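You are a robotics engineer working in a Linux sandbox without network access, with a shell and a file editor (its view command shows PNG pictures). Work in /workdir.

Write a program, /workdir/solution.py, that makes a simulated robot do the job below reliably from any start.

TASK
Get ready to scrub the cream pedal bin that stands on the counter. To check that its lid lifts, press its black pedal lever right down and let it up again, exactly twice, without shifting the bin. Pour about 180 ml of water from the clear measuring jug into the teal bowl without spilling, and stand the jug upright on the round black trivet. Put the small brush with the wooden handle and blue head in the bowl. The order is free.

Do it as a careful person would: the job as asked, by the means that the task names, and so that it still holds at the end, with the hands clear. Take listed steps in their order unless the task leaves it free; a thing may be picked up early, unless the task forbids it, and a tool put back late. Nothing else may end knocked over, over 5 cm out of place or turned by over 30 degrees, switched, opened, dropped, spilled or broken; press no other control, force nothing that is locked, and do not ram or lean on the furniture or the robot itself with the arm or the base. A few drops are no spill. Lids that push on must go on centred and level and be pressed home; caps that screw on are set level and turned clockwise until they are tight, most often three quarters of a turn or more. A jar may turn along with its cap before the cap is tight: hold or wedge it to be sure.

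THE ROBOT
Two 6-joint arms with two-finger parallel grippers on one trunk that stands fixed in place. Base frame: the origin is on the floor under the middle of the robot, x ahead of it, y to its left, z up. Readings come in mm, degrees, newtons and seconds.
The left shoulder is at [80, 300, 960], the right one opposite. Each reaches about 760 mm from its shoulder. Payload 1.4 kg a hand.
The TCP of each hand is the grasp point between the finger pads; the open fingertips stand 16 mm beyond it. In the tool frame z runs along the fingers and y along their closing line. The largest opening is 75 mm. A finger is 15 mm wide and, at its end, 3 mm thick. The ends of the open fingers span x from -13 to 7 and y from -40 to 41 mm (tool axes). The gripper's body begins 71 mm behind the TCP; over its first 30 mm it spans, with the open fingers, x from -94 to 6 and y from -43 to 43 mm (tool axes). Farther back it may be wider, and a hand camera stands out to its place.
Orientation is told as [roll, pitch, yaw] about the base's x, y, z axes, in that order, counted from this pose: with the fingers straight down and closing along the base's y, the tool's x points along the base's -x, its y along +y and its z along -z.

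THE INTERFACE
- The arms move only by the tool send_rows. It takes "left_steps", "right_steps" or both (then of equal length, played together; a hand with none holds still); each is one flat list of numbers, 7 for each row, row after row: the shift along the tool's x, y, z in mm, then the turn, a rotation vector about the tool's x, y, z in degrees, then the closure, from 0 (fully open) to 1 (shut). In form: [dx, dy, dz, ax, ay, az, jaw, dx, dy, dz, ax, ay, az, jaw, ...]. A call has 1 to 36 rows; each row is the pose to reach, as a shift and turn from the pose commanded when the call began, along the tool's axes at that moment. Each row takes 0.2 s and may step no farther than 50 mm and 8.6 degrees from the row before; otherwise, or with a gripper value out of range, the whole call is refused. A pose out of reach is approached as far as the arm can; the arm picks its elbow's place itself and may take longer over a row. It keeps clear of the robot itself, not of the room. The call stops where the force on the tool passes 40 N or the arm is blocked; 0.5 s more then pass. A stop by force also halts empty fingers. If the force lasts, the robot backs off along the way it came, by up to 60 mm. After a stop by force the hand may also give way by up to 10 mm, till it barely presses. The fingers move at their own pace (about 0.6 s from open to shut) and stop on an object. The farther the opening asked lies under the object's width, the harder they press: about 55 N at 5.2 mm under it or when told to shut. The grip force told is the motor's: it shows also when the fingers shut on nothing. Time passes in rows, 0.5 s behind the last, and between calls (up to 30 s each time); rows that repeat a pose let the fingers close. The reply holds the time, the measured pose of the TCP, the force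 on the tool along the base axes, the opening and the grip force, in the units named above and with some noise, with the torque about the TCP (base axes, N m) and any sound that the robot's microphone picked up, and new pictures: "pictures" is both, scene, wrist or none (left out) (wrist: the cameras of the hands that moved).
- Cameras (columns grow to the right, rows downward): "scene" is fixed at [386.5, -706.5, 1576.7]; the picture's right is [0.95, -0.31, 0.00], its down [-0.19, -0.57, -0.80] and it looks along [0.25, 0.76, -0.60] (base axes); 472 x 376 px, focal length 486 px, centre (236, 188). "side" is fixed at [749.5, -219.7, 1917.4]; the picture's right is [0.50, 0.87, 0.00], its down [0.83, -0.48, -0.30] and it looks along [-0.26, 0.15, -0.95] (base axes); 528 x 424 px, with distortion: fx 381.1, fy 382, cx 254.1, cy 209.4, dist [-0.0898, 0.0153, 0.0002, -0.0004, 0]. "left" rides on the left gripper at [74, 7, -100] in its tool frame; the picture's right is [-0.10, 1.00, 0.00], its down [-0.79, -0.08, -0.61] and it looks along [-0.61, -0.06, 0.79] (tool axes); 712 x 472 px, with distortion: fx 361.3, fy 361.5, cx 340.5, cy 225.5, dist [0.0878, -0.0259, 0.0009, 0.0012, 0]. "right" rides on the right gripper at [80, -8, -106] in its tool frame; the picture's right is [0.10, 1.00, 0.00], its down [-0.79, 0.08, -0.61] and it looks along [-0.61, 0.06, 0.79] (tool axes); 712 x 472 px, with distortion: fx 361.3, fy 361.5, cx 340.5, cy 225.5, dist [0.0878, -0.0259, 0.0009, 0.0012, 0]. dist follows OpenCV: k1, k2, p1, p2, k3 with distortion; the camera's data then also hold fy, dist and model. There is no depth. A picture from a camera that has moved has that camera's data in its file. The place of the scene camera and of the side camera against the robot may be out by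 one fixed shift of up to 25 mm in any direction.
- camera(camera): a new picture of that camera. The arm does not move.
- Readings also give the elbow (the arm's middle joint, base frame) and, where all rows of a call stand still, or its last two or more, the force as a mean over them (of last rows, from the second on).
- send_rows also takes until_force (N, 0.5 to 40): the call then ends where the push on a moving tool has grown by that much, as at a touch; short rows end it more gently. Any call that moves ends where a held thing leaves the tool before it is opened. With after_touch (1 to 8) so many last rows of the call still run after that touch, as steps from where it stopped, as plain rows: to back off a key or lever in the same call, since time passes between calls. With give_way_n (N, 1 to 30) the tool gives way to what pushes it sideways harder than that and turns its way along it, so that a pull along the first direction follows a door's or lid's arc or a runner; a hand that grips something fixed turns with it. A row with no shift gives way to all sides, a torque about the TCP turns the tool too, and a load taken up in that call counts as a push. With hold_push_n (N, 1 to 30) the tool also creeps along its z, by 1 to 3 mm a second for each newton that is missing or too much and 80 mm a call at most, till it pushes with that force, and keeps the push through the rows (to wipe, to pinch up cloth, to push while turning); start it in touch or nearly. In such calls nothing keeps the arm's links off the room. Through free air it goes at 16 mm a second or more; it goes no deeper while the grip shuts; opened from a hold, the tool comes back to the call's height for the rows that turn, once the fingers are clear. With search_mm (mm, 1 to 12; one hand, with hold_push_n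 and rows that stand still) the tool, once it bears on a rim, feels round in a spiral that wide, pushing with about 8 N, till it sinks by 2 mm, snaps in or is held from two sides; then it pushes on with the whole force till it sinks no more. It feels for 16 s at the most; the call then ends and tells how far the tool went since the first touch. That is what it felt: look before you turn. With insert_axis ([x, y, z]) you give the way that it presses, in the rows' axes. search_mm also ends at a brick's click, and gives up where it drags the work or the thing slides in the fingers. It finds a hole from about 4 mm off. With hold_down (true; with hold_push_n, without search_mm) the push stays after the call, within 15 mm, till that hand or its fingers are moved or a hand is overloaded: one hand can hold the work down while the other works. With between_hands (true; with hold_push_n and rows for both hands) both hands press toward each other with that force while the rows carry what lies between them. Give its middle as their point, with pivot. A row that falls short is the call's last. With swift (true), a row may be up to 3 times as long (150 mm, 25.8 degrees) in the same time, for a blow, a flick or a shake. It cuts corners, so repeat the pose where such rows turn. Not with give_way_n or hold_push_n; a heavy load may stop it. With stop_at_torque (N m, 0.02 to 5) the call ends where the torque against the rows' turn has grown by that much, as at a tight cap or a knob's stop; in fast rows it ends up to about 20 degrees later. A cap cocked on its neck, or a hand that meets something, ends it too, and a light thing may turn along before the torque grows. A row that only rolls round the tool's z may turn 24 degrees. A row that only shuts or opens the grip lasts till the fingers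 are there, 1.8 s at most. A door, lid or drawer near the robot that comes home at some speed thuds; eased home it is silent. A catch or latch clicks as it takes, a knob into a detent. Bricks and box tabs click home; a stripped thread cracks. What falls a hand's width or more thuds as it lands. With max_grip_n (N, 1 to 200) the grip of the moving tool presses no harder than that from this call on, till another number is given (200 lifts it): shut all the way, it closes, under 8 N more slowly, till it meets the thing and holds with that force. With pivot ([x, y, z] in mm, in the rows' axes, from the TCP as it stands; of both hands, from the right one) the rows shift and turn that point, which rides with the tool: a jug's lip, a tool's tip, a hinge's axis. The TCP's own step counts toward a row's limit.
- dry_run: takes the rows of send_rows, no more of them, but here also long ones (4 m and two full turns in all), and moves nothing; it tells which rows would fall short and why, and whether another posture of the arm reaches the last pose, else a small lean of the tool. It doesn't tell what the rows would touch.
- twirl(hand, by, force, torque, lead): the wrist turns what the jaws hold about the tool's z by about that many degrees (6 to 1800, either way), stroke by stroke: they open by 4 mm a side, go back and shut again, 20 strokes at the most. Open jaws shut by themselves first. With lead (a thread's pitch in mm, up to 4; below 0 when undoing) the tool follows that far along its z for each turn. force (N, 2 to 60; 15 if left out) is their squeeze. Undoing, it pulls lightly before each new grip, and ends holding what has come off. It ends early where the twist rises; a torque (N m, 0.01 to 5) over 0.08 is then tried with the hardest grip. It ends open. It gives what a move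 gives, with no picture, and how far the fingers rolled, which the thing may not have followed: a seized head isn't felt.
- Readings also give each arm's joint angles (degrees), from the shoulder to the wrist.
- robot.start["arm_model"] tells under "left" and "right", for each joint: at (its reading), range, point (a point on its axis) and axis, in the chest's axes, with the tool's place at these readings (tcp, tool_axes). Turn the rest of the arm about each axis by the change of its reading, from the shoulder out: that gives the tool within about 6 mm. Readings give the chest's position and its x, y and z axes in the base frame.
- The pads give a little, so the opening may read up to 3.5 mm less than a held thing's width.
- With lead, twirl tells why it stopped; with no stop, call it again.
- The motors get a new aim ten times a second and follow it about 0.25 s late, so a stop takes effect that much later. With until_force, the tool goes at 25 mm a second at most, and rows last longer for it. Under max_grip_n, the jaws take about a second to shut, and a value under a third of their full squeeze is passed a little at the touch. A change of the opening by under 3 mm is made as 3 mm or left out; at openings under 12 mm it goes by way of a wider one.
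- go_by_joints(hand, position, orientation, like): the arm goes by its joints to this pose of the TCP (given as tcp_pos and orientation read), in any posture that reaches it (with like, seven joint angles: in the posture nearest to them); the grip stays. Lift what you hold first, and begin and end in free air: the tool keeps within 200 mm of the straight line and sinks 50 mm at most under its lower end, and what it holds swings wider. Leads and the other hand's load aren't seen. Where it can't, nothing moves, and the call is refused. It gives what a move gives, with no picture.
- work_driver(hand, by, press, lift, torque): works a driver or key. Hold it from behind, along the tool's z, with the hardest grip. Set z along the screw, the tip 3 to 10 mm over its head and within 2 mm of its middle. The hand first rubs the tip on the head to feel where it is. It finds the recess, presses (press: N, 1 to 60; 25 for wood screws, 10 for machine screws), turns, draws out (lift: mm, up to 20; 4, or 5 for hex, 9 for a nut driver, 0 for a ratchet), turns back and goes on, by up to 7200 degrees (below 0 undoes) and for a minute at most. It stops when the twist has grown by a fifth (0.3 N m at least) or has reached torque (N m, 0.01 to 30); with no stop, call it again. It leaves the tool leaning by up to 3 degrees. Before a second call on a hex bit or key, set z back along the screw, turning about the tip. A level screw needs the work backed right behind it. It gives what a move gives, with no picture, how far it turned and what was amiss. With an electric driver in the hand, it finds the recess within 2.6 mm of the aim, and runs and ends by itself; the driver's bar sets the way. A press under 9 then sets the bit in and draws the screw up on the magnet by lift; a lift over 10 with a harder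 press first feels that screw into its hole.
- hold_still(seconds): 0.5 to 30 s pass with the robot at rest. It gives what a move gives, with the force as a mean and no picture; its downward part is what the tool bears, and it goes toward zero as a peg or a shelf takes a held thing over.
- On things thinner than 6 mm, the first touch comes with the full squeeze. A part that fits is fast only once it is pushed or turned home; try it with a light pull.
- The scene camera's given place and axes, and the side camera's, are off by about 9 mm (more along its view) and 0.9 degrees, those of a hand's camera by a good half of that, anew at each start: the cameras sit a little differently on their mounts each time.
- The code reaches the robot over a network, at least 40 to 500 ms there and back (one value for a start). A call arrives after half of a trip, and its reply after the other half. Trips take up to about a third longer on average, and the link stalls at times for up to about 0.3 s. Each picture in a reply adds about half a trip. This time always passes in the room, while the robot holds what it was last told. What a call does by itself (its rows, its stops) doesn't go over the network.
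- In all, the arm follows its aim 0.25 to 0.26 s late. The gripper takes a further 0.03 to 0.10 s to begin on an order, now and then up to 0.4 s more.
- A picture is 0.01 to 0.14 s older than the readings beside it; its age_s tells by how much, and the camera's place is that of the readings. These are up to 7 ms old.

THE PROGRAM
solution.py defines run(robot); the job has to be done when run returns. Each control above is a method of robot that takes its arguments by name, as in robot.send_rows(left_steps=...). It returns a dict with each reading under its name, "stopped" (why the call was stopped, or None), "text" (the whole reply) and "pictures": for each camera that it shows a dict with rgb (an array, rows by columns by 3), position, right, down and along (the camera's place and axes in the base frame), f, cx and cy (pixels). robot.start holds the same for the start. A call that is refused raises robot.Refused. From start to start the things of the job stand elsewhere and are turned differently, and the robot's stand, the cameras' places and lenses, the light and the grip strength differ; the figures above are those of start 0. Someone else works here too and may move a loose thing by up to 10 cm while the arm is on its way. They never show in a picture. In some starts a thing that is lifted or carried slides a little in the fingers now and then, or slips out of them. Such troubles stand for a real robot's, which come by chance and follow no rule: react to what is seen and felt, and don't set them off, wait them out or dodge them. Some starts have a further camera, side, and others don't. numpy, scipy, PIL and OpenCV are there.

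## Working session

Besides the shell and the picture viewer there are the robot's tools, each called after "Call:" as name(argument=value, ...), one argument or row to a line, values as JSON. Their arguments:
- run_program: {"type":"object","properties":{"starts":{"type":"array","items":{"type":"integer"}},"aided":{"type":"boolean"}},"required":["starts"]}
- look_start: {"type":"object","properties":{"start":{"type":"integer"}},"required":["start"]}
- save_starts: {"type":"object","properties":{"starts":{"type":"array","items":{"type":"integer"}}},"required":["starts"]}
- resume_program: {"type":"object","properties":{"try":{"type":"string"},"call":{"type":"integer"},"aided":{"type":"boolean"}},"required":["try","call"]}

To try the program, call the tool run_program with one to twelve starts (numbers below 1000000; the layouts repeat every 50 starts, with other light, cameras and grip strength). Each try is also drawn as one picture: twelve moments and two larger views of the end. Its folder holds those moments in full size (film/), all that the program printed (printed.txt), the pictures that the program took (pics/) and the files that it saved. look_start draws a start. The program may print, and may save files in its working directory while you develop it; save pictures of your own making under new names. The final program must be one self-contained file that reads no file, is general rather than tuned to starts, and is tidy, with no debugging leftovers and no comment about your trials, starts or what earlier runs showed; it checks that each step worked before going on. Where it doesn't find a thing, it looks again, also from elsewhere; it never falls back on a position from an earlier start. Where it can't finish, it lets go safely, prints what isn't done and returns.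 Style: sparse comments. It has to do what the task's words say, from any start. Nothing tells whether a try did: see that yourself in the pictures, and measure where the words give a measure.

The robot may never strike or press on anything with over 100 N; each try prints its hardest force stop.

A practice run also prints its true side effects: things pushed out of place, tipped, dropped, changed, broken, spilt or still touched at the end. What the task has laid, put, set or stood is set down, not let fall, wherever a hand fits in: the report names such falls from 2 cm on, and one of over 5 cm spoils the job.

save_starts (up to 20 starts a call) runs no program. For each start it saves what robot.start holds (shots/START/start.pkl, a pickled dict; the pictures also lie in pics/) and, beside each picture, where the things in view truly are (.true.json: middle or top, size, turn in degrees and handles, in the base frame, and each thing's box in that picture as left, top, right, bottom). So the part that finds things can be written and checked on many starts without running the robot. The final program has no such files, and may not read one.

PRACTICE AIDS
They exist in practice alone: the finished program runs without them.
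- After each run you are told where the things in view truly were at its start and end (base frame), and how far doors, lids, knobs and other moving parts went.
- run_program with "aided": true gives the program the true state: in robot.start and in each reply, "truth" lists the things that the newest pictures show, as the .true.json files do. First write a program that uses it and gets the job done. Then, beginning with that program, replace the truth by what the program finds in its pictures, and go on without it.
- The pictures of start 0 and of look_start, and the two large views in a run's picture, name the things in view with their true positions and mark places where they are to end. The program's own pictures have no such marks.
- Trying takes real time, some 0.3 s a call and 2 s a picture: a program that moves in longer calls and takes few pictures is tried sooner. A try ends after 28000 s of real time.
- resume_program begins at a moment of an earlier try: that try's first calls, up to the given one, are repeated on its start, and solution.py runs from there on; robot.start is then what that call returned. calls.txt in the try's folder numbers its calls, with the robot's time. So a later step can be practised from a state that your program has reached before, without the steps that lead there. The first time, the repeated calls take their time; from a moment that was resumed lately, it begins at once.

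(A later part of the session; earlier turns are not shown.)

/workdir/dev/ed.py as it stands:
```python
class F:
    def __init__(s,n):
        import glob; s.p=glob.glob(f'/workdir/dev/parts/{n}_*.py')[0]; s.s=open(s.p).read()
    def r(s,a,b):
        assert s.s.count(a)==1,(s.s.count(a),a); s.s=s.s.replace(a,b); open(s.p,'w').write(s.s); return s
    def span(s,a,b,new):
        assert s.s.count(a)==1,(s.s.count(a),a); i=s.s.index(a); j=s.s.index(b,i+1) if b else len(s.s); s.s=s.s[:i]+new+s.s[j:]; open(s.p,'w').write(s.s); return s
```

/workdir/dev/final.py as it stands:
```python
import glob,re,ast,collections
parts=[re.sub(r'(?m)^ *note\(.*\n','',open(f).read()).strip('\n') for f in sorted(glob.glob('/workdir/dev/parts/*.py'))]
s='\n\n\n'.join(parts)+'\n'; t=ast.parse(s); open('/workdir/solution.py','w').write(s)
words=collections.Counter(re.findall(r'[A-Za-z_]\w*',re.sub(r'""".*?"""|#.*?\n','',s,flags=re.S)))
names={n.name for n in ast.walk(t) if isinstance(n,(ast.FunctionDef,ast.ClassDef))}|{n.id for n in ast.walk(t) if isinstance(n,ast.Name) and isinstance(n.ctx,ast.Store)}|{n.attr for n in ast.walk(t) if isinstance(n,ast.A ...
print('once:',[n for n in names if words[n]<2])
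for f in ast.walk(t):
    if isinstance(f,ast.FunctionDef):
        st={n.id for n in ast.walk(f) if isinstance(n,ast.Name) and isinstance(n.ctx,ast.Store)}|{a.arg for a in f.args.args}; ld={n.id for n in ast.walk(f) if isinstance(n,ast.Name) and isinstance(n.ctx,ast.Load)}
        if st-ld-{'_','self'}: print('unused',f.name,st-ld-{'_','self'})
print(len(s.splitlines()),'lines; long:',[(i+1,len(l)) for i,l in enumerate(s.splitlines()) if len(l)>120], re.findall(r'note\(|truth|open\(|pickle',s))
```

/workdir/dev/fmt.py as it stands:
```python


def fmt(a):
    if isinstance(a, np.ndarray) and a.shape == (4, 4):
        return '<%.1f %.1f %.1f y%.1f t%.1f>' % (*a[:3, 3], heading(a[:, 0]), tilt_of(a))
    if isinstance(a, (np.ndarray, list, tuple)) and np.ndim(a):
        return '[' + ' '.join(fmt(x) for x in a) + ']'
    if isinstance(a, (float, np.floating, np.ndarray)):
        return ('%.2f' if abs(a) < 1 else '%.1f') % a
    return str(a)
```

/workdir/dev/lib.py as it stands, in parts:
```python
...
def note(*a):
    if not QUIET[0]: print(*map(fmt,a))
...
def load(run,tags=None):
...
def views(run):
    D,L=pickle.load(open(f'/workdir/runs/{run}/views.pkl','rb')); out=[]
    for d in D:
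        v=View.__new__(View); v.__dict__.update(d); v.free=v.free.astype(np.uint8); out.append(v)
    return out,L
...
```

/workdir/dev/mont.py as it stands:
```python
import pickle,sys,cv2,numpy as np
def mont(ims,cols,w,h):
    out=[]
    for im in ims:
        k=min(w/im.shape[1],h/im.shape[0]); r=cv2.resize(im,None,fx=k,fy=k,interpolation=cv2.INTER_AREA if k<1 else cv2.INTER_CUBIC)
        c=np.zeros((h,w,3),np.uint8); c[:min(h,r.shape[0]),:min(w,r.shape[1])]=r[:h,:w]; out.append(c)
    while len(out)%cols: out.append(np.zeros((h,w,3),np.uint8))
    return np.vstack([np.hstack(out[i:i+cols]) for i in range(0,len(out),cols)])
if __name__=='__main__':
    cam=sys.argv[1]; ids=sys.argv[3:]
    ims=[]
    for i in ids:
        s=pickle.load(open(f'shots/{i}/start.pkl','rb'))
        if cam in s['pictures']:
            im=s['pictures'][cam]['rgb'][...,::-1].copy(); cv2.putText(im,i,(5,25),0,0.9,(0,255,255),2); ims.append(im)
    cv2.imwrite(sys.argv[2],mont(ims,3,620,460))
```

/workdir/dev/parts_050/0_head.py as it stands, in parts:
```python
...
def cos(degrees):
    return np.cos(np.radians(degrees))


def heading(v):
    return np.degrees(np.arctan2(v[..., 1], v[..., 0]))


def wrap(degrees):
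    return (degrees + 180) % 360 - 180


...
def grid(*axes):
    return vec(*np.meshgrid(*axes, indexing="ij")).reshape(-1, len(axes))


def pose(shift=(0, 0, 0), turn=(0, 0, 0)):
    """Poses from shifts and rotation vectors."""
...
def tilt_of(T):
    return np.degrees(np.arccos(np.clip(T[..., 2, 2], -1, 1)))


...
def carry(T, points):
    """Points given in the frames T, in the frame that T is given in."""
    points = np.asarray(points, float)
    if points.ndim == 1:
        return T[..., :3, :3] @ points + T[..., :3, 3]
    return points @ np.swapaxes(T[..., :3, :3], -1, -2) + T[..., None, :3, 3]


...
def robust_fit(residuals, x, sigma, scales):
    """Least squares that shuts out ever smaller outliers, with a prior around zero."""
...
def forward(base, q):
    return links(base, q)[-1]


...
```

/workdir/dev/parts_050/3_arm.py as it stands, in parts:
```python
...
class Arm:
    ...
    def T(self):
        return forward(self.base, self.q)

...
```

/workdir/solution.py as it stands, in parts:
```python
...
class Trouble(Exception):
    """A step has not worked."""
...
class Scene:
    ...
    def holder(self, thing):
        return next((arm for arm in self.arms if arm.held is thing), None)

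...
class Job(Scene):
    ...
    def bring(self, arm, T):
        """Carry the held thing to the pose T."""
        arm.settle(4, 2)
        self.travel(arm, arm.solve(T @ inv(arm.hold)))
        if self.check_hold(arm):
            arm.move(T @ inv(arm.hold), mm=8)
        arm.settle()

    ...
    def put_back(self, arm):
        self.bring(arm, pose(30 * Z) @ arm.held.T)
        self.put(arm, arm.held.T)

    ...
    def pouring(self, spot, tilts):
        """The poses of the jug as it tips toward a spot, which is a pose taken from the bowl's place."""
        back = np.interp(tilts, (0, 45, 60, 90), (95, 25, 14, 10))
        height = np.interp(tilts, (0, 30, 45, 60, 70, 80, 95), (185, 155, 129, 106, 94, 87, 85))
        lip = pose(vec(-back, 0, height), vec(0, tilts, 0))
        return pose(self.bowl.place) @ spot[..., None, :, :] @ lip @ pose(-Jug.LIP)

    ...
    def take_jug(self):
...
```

Call:
resume_program(
  try="054_start608",
  call=91,
  aided=true,
)

```text
start 608: the program ran to its end; ended at 280 s after 4 calls; force stops 0; side effects: water jug tipped; spilled 78 ml or g; water jug was dropped, not set down; something was spilt; picture: runs/055_start608/film.png
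truly, at the start (base frame, mm): pedal middle [470.0, 250.0, 954.0], turned to -0.0 degrees (shut 0.0, open 6.0); measuring jug middle [617.0, -169.0, 987.0], turned 89.0 degrees; teal bowl middle [530.0, 30.0, 949.0], turned -90.0 degrees; trivet top [439.0, -214.0, 933.0], turned 83.0 degrees; pastry brush middle [450.0, -48.0, 921.0], turned 0.0 degrees; trivet middle [439.0, -214.0, 924.0], turned 83.0 degrees; pedal bin middle [620.0, 250.0, 1087.0], turned -90.0 degrees; front right burner knob middle [474.0, 620.0, 848.0], turned to 0.0 degrees (shut 0.0, open 190.0); top kitchen unit drawer middle [688.0, 244.0, 790.0], slid to 0.0 (shut 0.0, open 635.0); left pot cupboard door middle [417.0, -284.0, 518.0], turned to 0.0 degrees (shut 0.0, open 108.0)
truly, at the end (base frame, mm): pedal middle [470.0, 250.0, 954.0], turned to -0.0 degrees (shut 0.0, open 6.0); measuring jug middle [350.0, 228.0, 48.0], turned 54.0 degrees; teal bowl middle [530.0, 30.0, 949.0], turned -90.0 degrees; trivet top [439.0, -214.0, 933.0], turned 83.0 degrees; pastry brush middle [450.0, -48.0, 921.0], turned 0.0 degrees; pedal bin middle [620.0, 250.0, 1087.0], turned -90.0 degrees; pedal bin lid middle [619.0, 250.0, 1278.0], turned to -0.0 degrees (shut 0.0, open 94.0); front right burner knob middle [474.0, 620.0, 848.0], turned to 0.0 degrees (shut 0.0, open 190.0); trivet middle [439.0, -214.0, 924.0], turned 83.0 degrees
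truly, parts that move: pedal turns from 0 (shut) to 6 (open) degrees: -0 at the start, -0 to 6.5 on the way, -0 at the end; front right burner knob turns from 0 (shut) to 190 (open) degrees: 0 at the start, 0 to 0 on the way, 0 at the end; top kitchen unit drawer slides from 0 (shut) to 635 (open) mm: 0 at the start, 0 to 0 on the way, 0 at the end; left pot cupboard door turns from 0 (shut) to 108 (open) degrees: 0 at the start, 0 to 0 on the way, 0 at the end; pedal bin lid turns from 0 (shut) to 94 (open) degrees: -0 at the start, -0 to -0 on the way, -0 at the end; second kitchen unit drawer slides from 0 (shut) to 635 (open) mm: 0 at the start, 0 to 0 on the way, 0 at the end
scene [('measuring jug', None)]
right [('measuring jug', None)]
left [('measuring jug', None)]
scene [('measuring jug', None)]
[336.2, 170.4, 1097.7] [29.5, -69.9, 25.4] 0.0 [-0.9, -1.2, 0.3]
```

```bash
cd /workdir && python dev/final.py && wc -l solution.py && ls runs/055_start608 runs/055_start608/film runs/054_start608/film
```

```text
once: []
unused details {'eye'}
unused tints {'eye', 'detailed'}
unused seat {'grasp'}
unused in_sight {'eye', 'points'}
unused tints {'detailed'}
unused tints {'eye', 'detailed'}
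unused body {'eye'}
unused tints {'eye'}
unused details {'eye'}
unused tints {'detailed'}
1680 lines; long: [] []
1680 solution.py
runs/054_start608/film:
00_0s.png
01_25s.png
02_92s.png
03_120s.png
04_184s.png
05_235s.png
06_371s.png
07_494s.png
08_725s.png
09_944s.png
10_1240s.png
11_1309s.png

runs/055_start608:
calls.txt
film
film.png
peek0.png
peek1.png
peek2.png
peek3.png
pics
printed.txt
solution.py

runs/055_start608/film:
00_0s.png
01_19s.png
02_31s.png
03_78s.png
04_97s.png
05_113s.png
06_138s.png
07_155s.png
08_196s.png
09_235s.png
10_269s.png
11_280s.png
```

View /workdir/runs/055_start608/film.png

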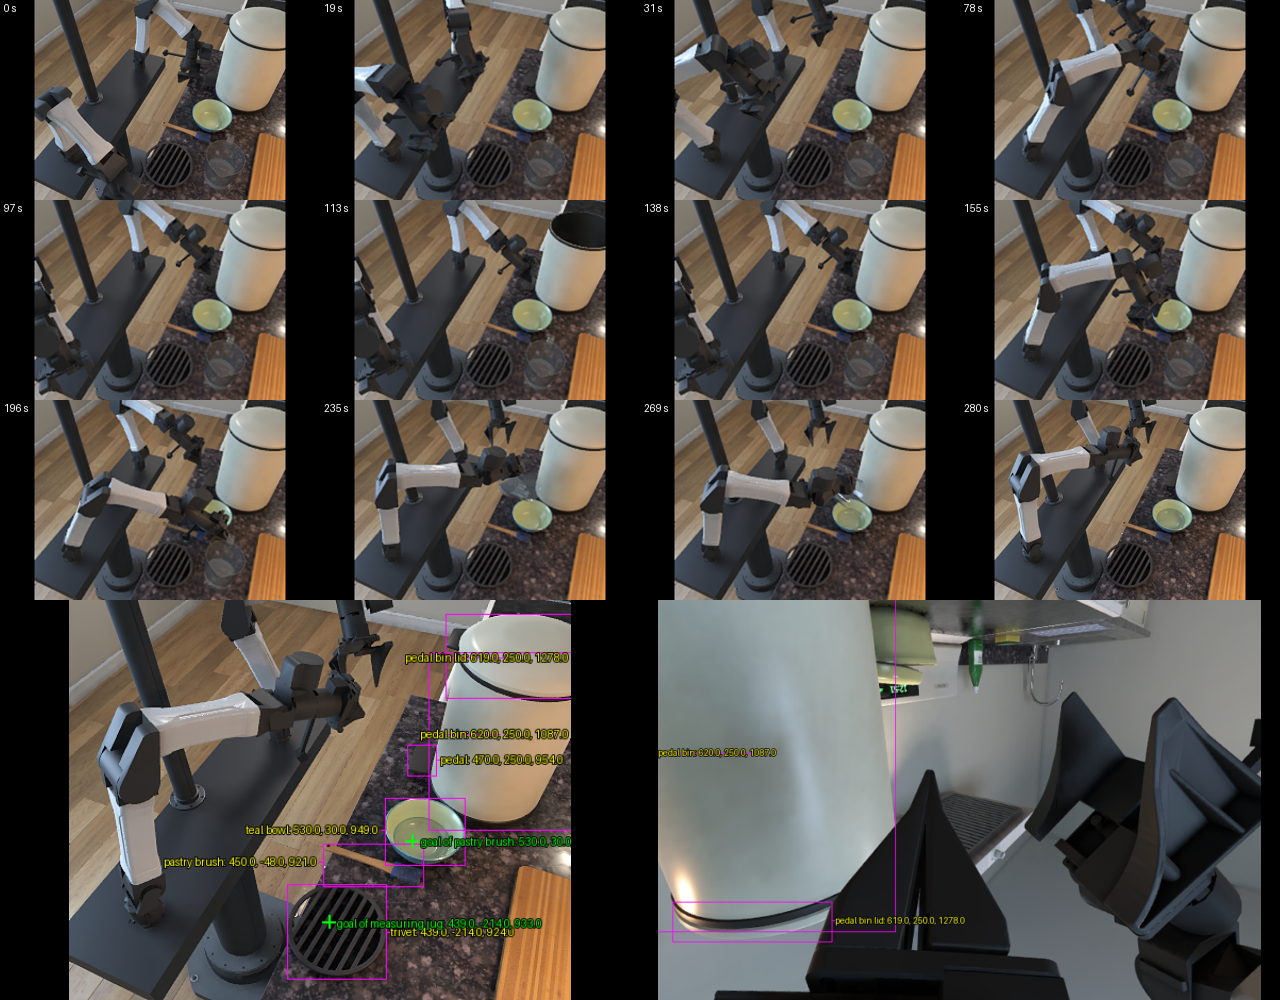

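```bash
cd /workdir/dev && cat t29.py; cat lib.py | head -50
```

```text
from lib import *
import re
for run in ('014_start0','014_start8','010_start2'):
    V,L=views(run); j=Jug()
    ids=[int(re.match(r'\d+/(\d+)',l)[1]) for l in open(f'../runs/{run}/notes.txt') if 'hold jug' in l]
    h0=V[ids[0]].hold; print(run)
    for i in range(ids[0],ids[-1]+2):
        v=V[i]
        if v.hand!=V[ids[0]].hand: continue
        A=v.T@inv(v.mount); T=A@h0
        tr=[x for x in v.truth if x['name']=='measuring jug'][0]
        def res(x):
            U=T@pose((-96,0,81))@pose(x[:3],x[3:])@pose((96,0,-81))
            box=carry(U,grid((-103,70),(-60,60),(0,145)))[:,2]
            return np.r_[carry(U,(-16.5,0,72.5))-tr['centre'],carry(U,(-96.5,0,81))-tr['handles'][0],tilt_of(U)-tr['tilt'],wrap(heading(U[:,0])-tr['yaw']-180)*cos(tr['tilt']), .5*(box.max()-box.min()-np.diff(tr['foot_top_z']))]
        x=robust_fit(res,np.zeros(6)+.1,np.ones(6)*10,[30]*4+[5]*8)
        note(i,x[:3],x[3:],abs(res(x)).max())
import glob,pickle,sys,time
for _f in sorted(glob.glob('/workdir/dev/parts/*.py')): exec(compile(open(_f).read(),_f,'exec'))
from mont import mont
exec(open('/workdir/dev/fmt.py').read())
QUIET=[False]
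def note(*a):
    if not QUIET[0]: print(*map(fmt,a))
np.set_printoptions(precision=1,suppress=True,linewidth=200)
def load(run,tags=None):
    out=[]
    for tag,r,c in pickle.load(open(f'/workdir/runs/{run}/log.pkl','rb')):
        if 'left_tcp_pos' in r: last=r
        for n,p in r['pictures'].items():
            if n in('left','right') and (tags is None or tag in tags) and tag!='start':
                v=View(p); v.hand=n; v.tag=tag; v.truth={x['name']:x for x in r.get('truth',[]) if 'centre' in x}; out.append(v)
                v.joints=inverse(BASES[n],read_pose(last,n)); v.mount=inv(read_pose(last,n))@v.T; v.width=last[n+'_width']
    return out
def hide_hand(v):
    for s in(1,-1): v.hide((FINGER+v.width/2*Y)*vec(1,s,1),v.mount)
    v.hide(PALM,v.mount)
def cal(n):
    V=load(f'004_start{n}',['move']); C=pickle.load(open(f'/workdir/dev/cal_004_start{n}.pkl','rb'))[1]; M=pickle.load(open('/workdir/dev/ties.pkl','rb'))[n][3]
    for v,c,m in zip(V,C,M): v.T=c; v.mount=m; hide_hand(v)
    return V
def start_truth(n):
    import json
    t={}
    for c in('scene','side'):
        for x in json.load(open(f'/workdir/shots/{n%50}/pics/000_{c}.true.json'))['things']:
            t[x['name']]=dict(x,centre=x.get('centre',x.get('top')))
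    j=t['measuring jug']; az=wrap(j['yaw']+180)
    return dict(jug=np.r_[np.array(j['centre'][:2])+16.5*vec(cos(az),sin(az)),az],bowl=np.array(t['teal bowl']['centre'][:2]),trivet=np.r_[t['trivet']['centre'][:2],t['trivet']['yaw']],brush=np.r_[t['pastry brush']['centre'][:2],t['pastry brush']['yaw']],bin=np.array(t['pedal']['centre'][:2])+[150,0])
def rect(v,P):
    uv=np.clip(v.project(P),-9,9999).astype(np.float32); return cv2.remap(v.rgb[...,::-1].copy(),uv[...,0],uv[...,1],cv2.INTER_CUBIC)
def dots(im,uv,col=(0,255,255),k=1):
    for u in np.clip(((uv.reshape(-1,2)+.5)*k-.5),-5000,5000): cv2.circle(im,(int(u[0]*16),int(u[1]*16)),12,col,-1,cv2.LINE_AA,4)
def crop(v,pts,w=620,h=410,draw=True,pad=12,gamma=0.75,extra=None):
    uv=v.project(pts.reshape(-1,3)); lo=np.clip(uv.min(0)-pad,0,[690,450]); hi=np.clip(uv.max(0)+pad,lo+20,[711,471]); k=min(w/(hi-lo)[0],h/(hi-lo)[1]); c=(lo+hi)/2
    A=np.array([[-k,0,w/2+k*c[0]],[0,-k,h/2+k*c[1]]]); im=cv2.warpAffine((255*(v.rgb[...,::-1]/255)**gamma).astype(np.uint8),A,(w,h),flags=cv2.INTER_CUBIC)
    if draw: dots(im,uv@A[:,:2].T+A[:,2])
    if extra is not None: dots(im,v.project(extra.reshape(-1,3))@A[:,:2].T+A[:,2],(0,0,255))
    return im
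def plane(v,o,a,b,ra,rb,k=4,tick=10,gamma=.75):
    A,B=np.meshgrid(np.arange(*ra,1/k),np.arange(rb[1],rb[0],-1/k)); im=rect(v,o+A[...,None]*a+B[...,None]*b); im=(255*(im/255)**gamma).astype(np.uint8)
    for x in range(ra[0],ra[1],tick):
        for y in range(rb[0],rb[1],tick): cv2.circle(im,(int((x-ra[0])*k),int((rb[1]-y)*k)),2 if x%50==0 and y%50==0 else 1,(0,0,255) if x==0 or y==0 else (0,255,255),-1)
    return im
def save(ims,cols=3,w=620,h=410,name='a'): cv2.imwrite(f'/workdir/view/{name}.png',mont(ims,cols,w,h))
def views(run):
    D,L=pickle.load(open(f'/workdir/runs/{run}/views.pkl','rb')); out=[]
```

```bash
cd /workdir/dev && cat > t91.py <<'E'
from lib import *
for run in sys.argv[1:]:
    D,L=pickle.load(open(f'/workdir/runs/{run}/views.pkl','rb')); print(run); h0=None; last=None
    for i,(n,kw,r) in enumerate(L):
        if kw.get('held')!='jug': continue
        if h0 is None: h0=kw['hold']
        A=forward(kw['base'],kw['q']); T=A@h0
        tr=[x for x in r.get('truth',[]) if x['name']=='measuring jug']
        if not tr: continue
        tr=tr[0]
        def res(x):
            U=T@pose((-96,0,81))@pose(x[:3],x[3:])@pose((96,0,-81))
            box=carry(U,grid((-103,70),(-60,60),(0,145)))[:,2]
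            return np.r_[carry(U,(-16.5,0,72.5))-tr['centre'],carry(U,(-96.5,0,81))-tr['handles'][0],tilt_of(U)-tr['tilt'],wrap(heading(U[:,0])-tr['yaw']-180)*cos(tr['tilt']), .5*(box.max()-box.min()-np.diff(tr['foot_top_z']))]
        x=robust_fit(res,np.zeros(6)+.1,np.ones(6)*10,[30]*4+[5]*8)
        if last is None or abs(x-last).max()>2.5 or i==len(L)-1:
            note(i+1,r['t'],'at',np.array(tr['centre']),'tilt',tr['tilt'],'foot',tr['foot_top_z'][0],x[:3],x[3:],'w',r['right_width'],r['right_gripper_force']); last=x
E
python t91.py 054_start608 054_start605 053_start533 050_start83 044_start355 054_start619
```

```text
054_start608
69 200.3 at [605.0 -174.0 1005.0] tilt 3 foot 927.0 [-1.7 -0.09 -19.7] [-2.5 1.1 -3.6] w 9.7 50.3
75 221.1 at [392.0 145.0 1013.0] tilt 4 foot 935.0 [-6.4 3.6 -24.7] [-0.03 3.2 -0.15] w 9.4 50.2
77 225.7 at [390.0 140.0 1023.0] tilt 5 foot 945.0 [-3.7 4.4 -19.3] [2.5 6.4 -1.2] w 9.4 49.5
78 227.0 at [390.0 139.0 1025.0] tilt 4 foot 946.0 [-3.6 4.9 -23.3] [0.09 3.7 -1.2] w 9.4 50.1
81 235.5 at [434.0 107.0 1055.0] tilt 53 foot 939.0 [-0.16 6.2 -30.7] [2.8 0.93 1.3] w 8.6 50.1
85 253.4 at [451.0 93.0 1063.0] tilt 72 foot 957.0 [1.0 6.9 -30.1] [-0.28 0.39 1.3] w 8.3 49.8
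92 278.0 at [304.0 170.0 65.0] tilt 86 foot -42.0 [-11.3 9.3 -2.6] [4.3 10.1 16.3] w 0.00 38.8
94 281.2 at [350.0 228.0 48.0] tilt 86 foot -49.0 [0.04 0.06 -0.00] [1.8 2.4 -1.5] w 0.00 38.9
054_start605
82 188.8 at [721.0 -269.0 1015.0] tilt 2 foot 938.0 [0.24 -6.0 -2.3] [-1.2 0.50 0.86] w 9.7 53.4
053_start533
75 179.6 at [681.0 -138.0 1011.0] tilt 2 foot 934.0 [0.03 7.9 -1.9] [-0.94 0.72 -0.52] w 9.7 56.6
139 248.0 at [438.0 189.0 1021.0] tilt 1 foot 946.0 [9.0 1.9 -7.2] [-0.95 0.29 -0.14] w 9.7 56.9
161 275.1 at [473.0 157.0 1050.0] tilt 52 foot 936.0 [7.3 2.2 0.29] [-0.71 0.31 -0.77] w 9.7 56.9
183 305.5 at [490.0 144.0 1061.0] tilt 72 foot 954.0 [4.6 2.3 3.5] [-0.47 0.29 -0.63] w 9.4 56.7
189 329.7 at [437.0 190.0 1022.0] tilt 1 foot 948.0 [9.1 1.3 -6.0] [0.67 0.19 -0.11] w 9.4 56.9
234 372.9 at [503.0 -256.0 1035.0] tilt 1 foot 960.0 [7.8 2.5 -3.5] [-1.1 0.12 -0.24] w 9.4 57.0
050_start83
75 185.5 at [683.0 -138.0 1013.0] tilt 2 foot 937.0 [-0.43 6.7 -3.1] [-1.3 0.35 -0.09] w 9.6 56.8
143 250.1 at [439.0 186.0 1016.0] tilt 2 foot 941.0 [8.2 0.16 -7.5] [-1.3 0.10 0.06] w 9.6 57.8
165 271.3 at [477.0 156.0 1054.0] tilt 53 foot 941.0 [6.4 0.50 0.08] [1.5 0.24 -0.45] w 9.6 57.0
185 291.1 at [494.0 141.0 1059.0] tilt 74 foot 954.0 [4.0 0.68 3.2] [-0.96 0.28 -0.28] w 9.6 56.8
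191 315.4 at [439.0 186.0 1014.0] tilt 4 foot 937.0 [9.4 -0.85 -10.7] [-3.7 0.09 0.00] w 9.6 57.2
193 325.7 at [501.0 -257.0 1022.0] tilt 10 foot 937.0 [6.7 -2.0 -10.9] [-9.4 0.96 2.4] w 9.6 57.3
195 328.5 at [499.0 -260.0 1043.0] tilt 6 foot 962.0 [6.7 -2.8 -13.3] [2.9 -0.35 2.2] w 9.6 57.3
044_start355
82 193.2 at [722.0 -268.0 1015.0] tilt 2 foot 939.0 [-3.6 -4.9 -2.5] [-1.3 0.24 1.6] w 9.6 54.0
142 254.7 at [438.0 158.0 1015.0] tilt 2 foot 938.0 [-4.1 -4.6 -9.0] [-1.7 0.85 2.1] w 9.6 54.7
150 269.0 at [482.0 127.0 1058.0] tilt 51 foot 943.0 [-0.83 -2.3 -11.8] [-2.1 0.50 2.4] w 9.6 54.2
160 307.6 at [436.0 156.0 1017.0] tilt 9 foot 935.0 [-3.8 -3.5 -14.6] [-4.4 0.43 4.9] w 9.4 53.6
163 319.0 at [550.0 -187.0 1032.0] tilt 10 foot 948.0 [-3.2 -0.69 -15.9] [-5.9 0.55 5.0] w 9.4 54.1
165 323.1 at [549.0 -188.0 1041.0] tilt 6 foot 962.0 [-2.8 -1.5 -17.3] [5.3 0.67 4.4] w 9.4 53.9
054_start619
76 183.2 at [614.0 -168.0 1016.0] tilt 2 foot 940.0 [1.7 -3.9 -4.1] [0.61 -0.12 -1.9] w 9.6 59.2
80 193.3 at [647.0 -109.0 1019.0] tilt 11 foot 935.0 [-3.4 -4.3 -8.8] [10.7 -0.14 -2.7] w 9.6 58.9
100 213.9 at [618.0 -77.0 1045.0] tilt 52 foot 928.0 [-0.28 -4.3 -16.3] [6.4 -0.07 -0.89] w 9.6 58.8
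123 236.2 at [599.0 -54.0 1058.0] tilt 72 foot 953.0 [0.65 -2.6 -17.4] [3.1 0.36 -0.81] w 9.6 59.2
129 260.3 at [645.0 -110.0 1026.0] tilt 1 foot 952.0 [-3.0 -4.0 -14.1] [5.8 -0.13 -0.32] w 9.4 59.2
130 265.4 at [468.0 -261.0 1032.0] tilt 0 foot 959.0 [-1.4 -6.0 -20.3] [7.1 -0.17 -0.32] w 9.4 59.3
```

```bash
cd /workdir/dev && cp -r parts parts_054 && python - <<'E'
from ed import F
F(5).r('''    def pour(self):
''','''    def mind_grip(self, arm):
        """A jug that has slid toward the top of its handle is set down, to be taken anew."""
        if (inv(arm.hold) - inv(arm.first_hold))[2, 3] > 14:
            self.put_back(arm)
            raise Trouble("the jug keeps sliding in the fingers")

    def pour(self):
''')
F(5).r('''        arm = self.holder(jug) or self.take_jug()
        spot, ease''','''        arm = self.holder(jug) or self.take_jug()
        self.mind_grip(arm)
        spot, ease''')
F(5).r('''        self.bring(arm, self.pouring(spot, [0])[0])
''','''        self.bring(arm, self.pouring(spot, [0])[0])
        self.mind_grip(arm)
''')
E
ls e*.py; cat > e20.py <<'E'
# ---- experiment: force the fresh grip once after the lift and once beside the bowl
COUNT=[0]
_mind=Job.mind_grip
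def mind(self,arm):
    COUNT[0]+=1
    if COUNT[0] in (1,3):
        self.put_back(arm); raise Trouble("forced regrip")
    _mind(self,arm)
Job.mind_grip=mind
Job.try_pedal=lambda self: None
Job.lay_brush=lambda self: None
E
cat build.sh; cd /workdir && sh dev/build.sh e20.py && grep -c mind_grip solution.py
```

```text
e1.py
e10.py
e11.py
e12.py
e13.py
e14.py
e15.py
e16.py
e17.py
e2.py
e3.py
e4.py
e5.py
e6.py
e7.py
e8.py
e9.py
ed.py
cd /workdir/dev; cat parts/*.py $1 fmt.py spy.py > ../solution.py; python -c "import sys; sys.path.insert(0,'..'); sys.dont_write_bytecode=True; import solution"
5
```

Call:
run_program(
  starts=[658,683,655,650,679,677],
  aided=true,
)

```text
start 658: the program ran to its end; ended at 464 s after 171 calls; force stops 0; side effects: none; picture: runs/056_start658/film.png
truly, at the start (base frame, mm): pedal middle [470.0, 250.0, 954.0], turned to -0.0 degrees (shut 0.0, open 6.0); measuring jug middle [617.0, -169.0, 987.0], turned 89.0 degrees; teal bowl middle [530.0, 30.0, 949.0], turned -90.0 degrees; trivet top [439.0, -214.0, 933.0], turned 83.0 degrees; pastry brush middle [450.0, -48.0, 921.0], turned 0.0 degrees; trivet middle [439.0, -214.0, 924.0], turned 83.0 degrees; mushroom gills middle [471.0, -524.0, 940.0], turned -90.0 degrees; mushroom gills middle [463.0, -534.0, 940.0], turned -90.0 degrees; mushroom gills middle [490.0, -521.0, 940.0], turned -90.0 degrees; mushroom gills middle [462.0, -556.0, 940.0], turned -90.0 degrees; mushroom gills middle [509.0, -524.0, 940.0], turned -90.0 degrees; mushroom gills middle [466.0, -572.0, 940.0], turned -90.0 degrees; portobello mushroom middle [490.0, -550.0, 933.0], turned -90.0 degrees; mushroom stem middle [490.0, -550.0, 951.0], turned -90.0 degrees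; mushroom gills middle [517.0, -534.0, 940.0], turned -90.0 degrees; mushroom gills middle [478.0, -578.0, 940.0], turned -90.0 degrees
truly, at the end (base frame, mm): pedal middle [470.0, 250.0, 954.0], turned to -0.0 degrees (shut 0.0, open 6.0); measuring jug middle [437.0, -208.0, 1005.0], turned 140.0 degrees; teal bowl middle [530.0, 30.0, 949.0], turned -90.0 degrees; trivet top [439.0, -214.0, 933.0], turned 83.0 degrees; pastry brush middle [450.0, -48.0, 921.0], turned 0.0 degrees; mushroom gills middle [463.0, -534.0, 940.0], turned -90.0 degrees; mushroom gills middle [471.0, -524.0, 940.0], turned -90.0 degrees; mushroom gills middle [462.0, -556.0, 940.0], turned -90.0 degrees; mushroom gills middle [490.0, -521.0, 940.0], turned -90.0 degrees; mushroom gills middle [466.0, -572.0, 940.0], turned -90.0 degrees; mushroom stem middle [490.0, -550.0, 951.0], turned -90.0 degrees; portobello mushroom middle [490.0, -550.0, 933.0], turned -90.0 degrees; mushroom gills middle [509.0, -524.0, 940.0], turned -90.0 degrees; mushroom gills middle [478.0, -578.0, 940.0], turned -90.0 degrees; mushroom gills middle [517.0, -534.0, 940.0], turned -90.0 degrees; mushroom gills middle [502.0, -578.0, 940.0], turned -90.0 degrees
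truly, parts that move: pedal turns from 0 (shut) to 6 (open) degrees: -0 at the start, -0 to -0 on the way, -0 at the end; pedal bin lid turns from 0 (shut) to 94 (open) degrees: -0 at the start, -0 to -0 on the way, -0 at the end; top kitchen unit drawer slides from 0 (shut) to 635 (open) mm: 0 at the start, 0 to 0 on the way, 0 at the end; back right burner knob turns from 0 (shut) to 190 (open) degrees: 0 at the start, 0 to 0 on the way, 0 at the end
The bowl holds about 176 ml.

start 683: the program ran to its end; ended at 627 s after 439 calls; force stops 0; side effects: none; picture: runs/056_start683/film.png
truly, at the start (base frame, mm): pedal middle [520.0, 300.0, 954.0], turned to -0.0 degrees (shut 0.0, open 6.0); measuring jug middle [696.0, -131.0, 987.0], turned 87.0 degrees; teal bowl middle [580.0, 80.0, 949.0], turned -90.0 degrees; trivet top [511.0, -261.0, 933.0], turned -1.0 degrees; pastry brush middle [500.0, 2.0, 921.0], turned 0.0 degrees; trivet middle [511.0, -261.0, 924.0], turned -1.0 degrees; mushroom gills middle [513.0, -484.0, 940.0], turned -90.0 degrees; mushroom gills middle [521.0, -474.0, 940.0], turned -90.0 degrees; mushroom gills middle [512.0, -506.0, 940.0], turned -90.0 degrees; mushroom gills middle [540.0, -471.0, 940.0], turned -90.0 degrees; mushroom gills middle [516.0, -522.0, 940.0], turned -90.0 degrees; mushroom gills middle [559.0, -474.0, 940.0], turned -90.0 degrees; portobello mushroom middle [540.0, -500.0, 933.0], turned -90.0 degrees; mushroom stem middle [540.0, -500.0, 951.0], turned -90.0 degrees; mushroom gills middle [528.0, -528.0, 940.0], turned -90.0 degrees; mushroom gills middle [567.0, -484.0, 940.0], turned -90.0 degrees
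truly, at the end (base frame, mm): pedal middle [520.0, 300.0, 954.0], turned to -0.0 degrees (shut 0.0, open 6.0); measuring jug middle [507.0, -255.0, 1005.0], turned 139.0 degrees; teal bowl middle [580.0, 80.0, 949.0], turned -90.0 degrees; trivet top [511.0, -261.0, 933.0], turned -1.0 degrees; pastry brush middle [500.0, 2.0, 921.0], turned 0.0 degrees; mushroom gills middle [513.0, -484.0, 940.0], turned -90.0 degrees; mushroom gills middle [512.0, -506.0, 940.0], turned -90.0 degrees; mushroom gills middle [521.0, -474.0, 940.0], turned -90.0 degrees; mushroom gills middle [516.0, -522.0, 940.0], turned -90.0 degrees; mushroom stem middle [540.0, -500.0, 951.0], turned -90.0 degrees; mushroom gills middle [540.0, -471.0, 940.0], turned -90.0 degrees; mushroom gills middle [528.0, -528.0, 940.0], turned -90.0 degrees; portobello mushroom middle [540.0, -500.0, 933.0], turned -90.0 degrees; mushroom gills middle [559.0, -474.0, 940.0], turned -90.0 degrees; mushroom gills middle [552.0, -528.0, 940.0], turned -90.0 degrees; mushroom gills middle [567.0, -484.0, 940.0], turned -90.0 degrees
truly, parts that move: pedal turns from 0 (shut) to 6 (open) degrees: -0 at the start, -0 to -0 on the way, -0 at the end; pedal bin lid turns from 0 (shut) to 94 (open) degrees: -0 at the start, -0 to -0 on the way, -0 at the end; front right burner knob turns from 0 (shut) to 190 (open) degrees: 0 at the start, 0 to 0 on the way, 0 at the end; top kitchen unit drawer slides from 0 (shut) to 635 (open) mm: 0 at the start, 0 to 0 on the way, 0 at the end
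The bowl holds about 191 ml.

start 655: the program ran to its end; ended at 559 s after 386 calls; force stops 0; side effects: none; picture: runs/056_start655/film.png
truly, at the start (base frame, mm): pedal middle [570.0, 250.0, 954.0], turned to -0.0 degrees (shut 0.0, open 6.0); measuring jug middle [735.0, -267.0, 987.0], turned 97.0 degrees; teal bowl middle [630.0, 30.0, 949.0], turned -90.0 degrees; trivet top [560.0, -190.0, 933.0], turned -90.0 degrees; pastry brush middle [550.0, -48.0, 921.0], turned 0.0 degrees; trivet middle [560.0, -190.0, 924.0], turned -90.0 degrees; pedal bin middle [720.0, 250.0, 1087.0], turned -90.0 degrees; mushroom gills middle [571.0, -524.0, 940.0], turned -90.0 degrees; mushroom gills middle [563.0, -534.0, 940.0], turned -90.0 degrees; mushroom gills middle [590.0, -521.0, 940.0], turned -90.0 degrees; mushroom gills middle [562.0, -556.0, 940.0], turned -90.0 degrees; front right burner knob middle [574.0, 620.0, 848.0], turned to 0.0 degrees (shut 0.0, open 190.0); mushroom gills middle [609.0, -524.0, 940.0], turned -90.0 degrees; mushroom gills middle [566.0, -572.0, 940.0], turned -90.0 degrees; portobello mushroom middle [590.0, -550.0, 933.0], turned -90.0 degrees; mushroom stem middle [590.0, -550.0, 951.0], turned -90.0 degrees
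truly, at the end (base frame, mm): pedal middle [570.0, 250.0, 954.0], turned to -0.0 degrees (shut 0.0, open 6.0); measuring jug middle [553.0, -186.0, 1005.0], turned 149.0 degrees; teal bowl middle [630.0, 30.0, 949.0], turned -90.0 degrees; trivet top [560.0, -190.0, 933.0], turned -90.0 degrees; pastry brush middle [550.0, -48.0, 921.0], turned 0.0 degrees; mushroom gills middle [563.0, -534.0, 940.0], turned -90.0 degrees; mushroom gills middle [562.0, -556.0, 940.0], turned -90.0 degrees; mushroom gills middle [571.0, -524.0, 940.0], turned -90.0 degrees; mushroom gills middle [566.0, -572.0, 940.0], turned -90.0 degrees; mushroom gills middle [590.0, -521.0, 940.0], turned -90.0 degrees; mushroom stem middle [590.0, -550.0, 951.0], turned -90.0 degrees; mushroom gills middle [578.0, -578.0, 940.0], turned -90.0 degrees; portobello mushroom middle [590.0, -550.0, 933.0], turned -90.0 degrees; mushroom gills middle [609.0, -524.0, 940.0], turned -90.0 degrees; mushroom gills middle [602.0, -578.0, 940.0], turned -90.0 degrees; mushroom gills middle [617.0, -534.0, 940.0], turned -90.0 degrees
truly, parts that move: pedal turns from 0 (shut) to 6 (open) degrees: -0 at the start, -0 to -0 on the way, -0 at the end; front right burner knob turns from 0 (shut) to 190 (open) degrees: 0 at the start, 0 to 0 on the way, 0 at the end; pedal bin lid turns from 0 (shut) to 94 (open) degrees: -0 at the start, -0 to -0 on the way, -0 at the end; top kitchen unit drawer slides from 0 (shut) to 635 (open) mm: 0 at the start, 0 to 0 on the way, 0 at the end
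The bowl holds about 177 ml.

start 650: the program ran to its end; ended at 445 s after 275 calls; force stops 0; side effects: none; picture: runs/056_start650/film.png
truly, at the start (base frame, mm): pedal middle [570.0, 200.0, 954.0], turned to -0.0 degrees (shut 0.0, open 6.0); measuring jug middle [743.0, -224.0, 987.0], turned -96.0 degrees; teal bowl middle [630.0, -20.0, 949.0], turned -90.0 degrees; trivet top [560.0, -240.0, 933.0], turned -90.0 degrees; pastry brush middle [550.0, -98.0, 921.0], turned 0.0 degrees; trivet middle [560.0, -240.0, 924.0], turned -90.0 degrees; pedal bin middle [720.0, 200.0, 1087.0], turned -90.0 degrees; mushroom gills middle [571.0, -574.0, 940.0], turned -90.0 degrees; mushroom gills middle [590.0, -571.0, 940.0], turned -90.0 degrees; mushroom gills middle [609.0, -574.0, 940.0], turned -90.0 degrees; portobello mushroom middle [590.0, -600.0, 933.0], turned -90.0 degrees; top kitchen unit drawer middle [788.0, 194.0, 790.0], slid to 0.0 (shut 0.0, open 635.0); left pot cupboard door middle [517.0, -334.0, 518.0], turned to 0.0 degrees (shut 0.0, open 108.0); mushroom gills middle [617.0, -584.0, 940.0], turned -90.0 degrees
truly, at the end (base frame, mm): pedal middle [570.0, 200.0, 954.0], turned to -0.0 degrees (shut 0.0, open 6.0); measuring jug middle [571.0, -255.0, 1005.0], turned -70.0 degrees; teal bowl middle [630.0, -20.0, 949.0], turned -90.0 degrees; trivet top [560.0, -240.0, 933.0], turned -90.0 degrees; pastry brush middle [550.0, -98.0, 921.0], turned 0.0 degrees; mushroom gills middle [563.0, -584.0, 940.0], turned -90.0 degrees; mushroom gills middle [571.0, -574.0, 940.0], turned -90.0 degrees; mushroom gills middle [562.0, -606.0, 940.0], turned -90.0 degrees; mushroom gills middle [590.0, -571.0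, 940.0], turned -90.0 degrees; mushroom gills middle [566.0, -622.0, 940.0], turned -90.0 degrees; mushroom stem middle [590.0, -600.0, 951.0], turned -90.0 degrees; trivet middle [560.0, -240.0, 924.0], turned -90.0 degrees; portobello mushroom middle [590.0, -600.0, 933.0], turned -90.0 degrees; mushroom gills middle [609.0, -574.0, 940.0], turned -90.0 degrees; mushroom gills middle [578.0, -628.0, 940.0], turned -90.0 degrees; mushroom gills middle [617.0, -584.0, 940.0], turned -90.0 degrees
truly, parts that move: pedal turns from 0 (shut) to 6 (open) degrees: -0 at the start, -0 to -0 on the way, -0 at the end; top kitchen unit drawer slides from 0 (shut) to 635 (open) mm: 0 at the start, 0 to 0 on the way, 0 at the end; left pot cupboard door turns from 0 (shut) to 108 (open) degrees: 0 at the start, 0 to 0 on the way, 0 at the end; front right burner knob turns from 0 (shut) to 190 (open) degrees: 0 at the start, 0 to 0 on the way, 0 at the end; pedal bin lid turns from 0 (shut) to 94 (open) degrees: -0 at the start, -0 to -0 on the way, -0 at the end
The bowl holds about 180 ml.

start 679: the program ran to its end; ended at 453 s after 282 calls; force stops 0; side effects: none; picture: runs/056_start679/film.png
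truly, at the start (base frame, mm): pedal middle [570.0, 250.0, 954.0], turned to -0.0 degrees (shut 0.0, open 6.0); measuring jug middle [752.0, -182.0, 987.0], turned -90.0 degrees; teal bowl middle [630.0, 30.0, 949.0], turned -90.0 degrees; trivet top [572.0, -283.0, 933.0], turned -99.0 degrees; pastry brush middle [550.0, -48.0, 921.0], turned 0.0 degrees; trivet middle [572.0, -283.0, 924.0], turned -99.0 degrees; mushroom gills middle [571.0, -524.0, 940.0], turned -90.0 degrees; mushroom gills middle [563.0, -534.0, 940.0], turned -90.0 degrees; mushroom gills middle [590.0, -521.0, 940.0], turned -90.0 degrees; mushroom gills middle [562.0, -556.0, 940.0], turned -90.0 degrees; mushroom gills middle [609.0, -524.0, 940.0], turned -90.0 degrees; portobello mushroom middle [590.0, -550.0, 933.0], turned -90.0 degrees; mushroom stem middle [590.0, -550.0, 951.0], turned -90.0 degrees; mushroom gills middle [566.0, -572.0, 940.0], turned -90.0 degrees; mushroom gills middle [617.0, -534.0, 940.0], turned -90.0 degrees; mushroom gills middle [578.0, -578.0, 940.0], turned -90.0 degrees
truly, at the end (base frame, mm): pedal middle [570.0, 250.0, 954.0], turned to -0.0 degrees (shut 0.0, open 6.0); measuring jug middle [581.0, -301.0, 1005.0], turned -70.0 degrees; teal bowl middle [630.0, 30.0, 949.0], turned -90.0 degrees; trivet top [572.0, -283.0, 933.0], turned -99.0 degrees; pastry brush middle [550.0, -48.0, 921.0], turned 0.0 degrees; mushroom gills middle [563.0, -534.0, 940.0], turned -90.0 degrees; mushroom gills middle [562.0, -556.0, 940.0], turned -90.0 degrees; mushroom gills middle [571.0, -524.0, 940.0], turned -90.0 degrees; mushroom gills middle [566.0, -572.0, 940.0], turned -90.0 degrees; mushroom gills middle [590.0, -521.0, 940.0], turned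 -90.0 degrees; mushroom stem middle [590.0, -550.0, 951.0], turned -90.0 degrees; mushroom gills middle [578.0, -578.0, 940.0], turned -90.0 degrees; portobello mushroom middle [590.0, -550.0, 933.0], turned -90.0 degrees; trivet middle [572.0, -283.0, 924.0], turned -99.0 degrees; mushroom gills middle [609.0, -524.0, 940.0], turned -90.0 degrees; mushroom gills middle [602.0, -578.0, 940.0], turned -90.0 degrees
truly, parts that move: pedal turns from 0 (shut) to 6 (open) degrees: -0 at the start, -0 to -0 on the way, -0 at the end; pedal bin lid turns from 0 (shut) to 94 (open) degrees: -0 at the start, -0 to -0 on the way, -0 at the end; top kitchen unit drawer slides from 0 (shut) to 635 (open) mm: 0 at the start, 0 to 0 on the way, 0 at the end
The bowl holds about 181 ml.

start 677: the program ran to its end; ended at 379 s after 156 calls; force stops 0; side effects: none; picture: runs/056_start677/film.png
truly, at the start (base frame, mm): pedal middle [420.0, 200.0, 954.0], turned to -0.0 degrees (shut 0.0, open 6.0); measuring jug middle [580.0, -215.0, 987.0], turned -90.0 degrees; teal bowl middle [480.0, -20.0, 949.0], turned -90.0 degrees; trivet top [397.0, -240.0, 933.0], turned -2.0 degrees; pastry brush middle [400.0, -98.0, 921.0], turned 0.0 degrees; mushroom gills middle [413.0, -584.0, 940.0], turned -90.0 degrees; mushroom gills middle [421.0, -574.0, 940.0], turned -90.0 degrees; mushroom gills middle [412.0, -606.0, 940.0], turned -90.0 degrees; mushroom gills middle [440.0, -571.0, 940.0], turned -90.0 degrees; mushroom gills middle [416.0, -622.0, 940.0], turned -90.0 degrees; mushroom stem middle [440.0, -600.0, 951.0], turned -90.0 degrees; mushroom gills middle [459.0, -574.0, 940.0], turned -90.0 degrees; portobello mushroom middle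 [440.0, -600.0, 933.0], turned -90.0 degrees; mushroom gills middle [428.0, -628.0, 940.0], turned -90.0 degrees; mushroom gills middle [467.0, -584.0, 940.0], turned -90.0 degrees; pedal bin middle [570.0, 200.0, 1087.0], turned -90.0 degrees
truly, at the end (base frame, mm): pedal middle [420.0, 200.0, 954.0], turned to -0.0 degrees (shut 0.0, open 6.0); measuring jug middle [417.0, -253.0, 1005.0], turned -42.0 degrees; teal bowl middle [409.0, 47.0, 949.0], turned -91.0 degrees; trivet top [397.0, -240.0, 933.0], turned -2.0 degrees; pastry brush middle [400.0, -98.0, 921.0], turned 0.0 degrees; mushroom gills middle [413.0, -584.0, 940.0], turned -90.0 degrees; mushroom gills middle [421.0, -574.0, 940.0], turned -90.0 degrees; mushroom gills middle [412.0, -606.0, 940.0], turned -90.0 degrees; mushroom gills middle [440.0, -571.0, 940.0], turned -90.0 degrees; mushroom stem middle [440.0, -600.0, 951.0], turned -90.0 degrees; mushroom gills middle [416.0, -622.0, 940.0], turned -90.0 degrees; mushroom gills middle [459.0, -574.0, 940.0], turned -90.0 degrees; portobello mushroom middle [440.0, -600.0, 933.0], turned -90.0 degrees; trivet middle [397.0, -240.0, 924.0], turned -2.0 degrees; mushroom gills middle [428.0, -628.0, 940.0], turned -90.0 degrees; mushroom gills middle [467.0, -584.0, 940.0], turned -90.0 degrees
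truly, parts that move: pedal turns from 0 (shut) to 6 (open) degrees: -0 at the start, -0 to -0 on the way, -0 at the end; pedal bin lid turns from 0 (shut) to 94 (open) degrees: -0 at the start, -0 to -0 on the way, -0 at the end; front right burner knob turns from 0 (shut) to 190 (open) degrees: 0 at the start, 0 to 0 on the way, 0 at the end; top kitchen unit drawer slides from 0 (shut) to 635 (open) mm: 0 at the start, 0 to 0 on the way, 0 at the end
The bowl holds about 182 ml.
```

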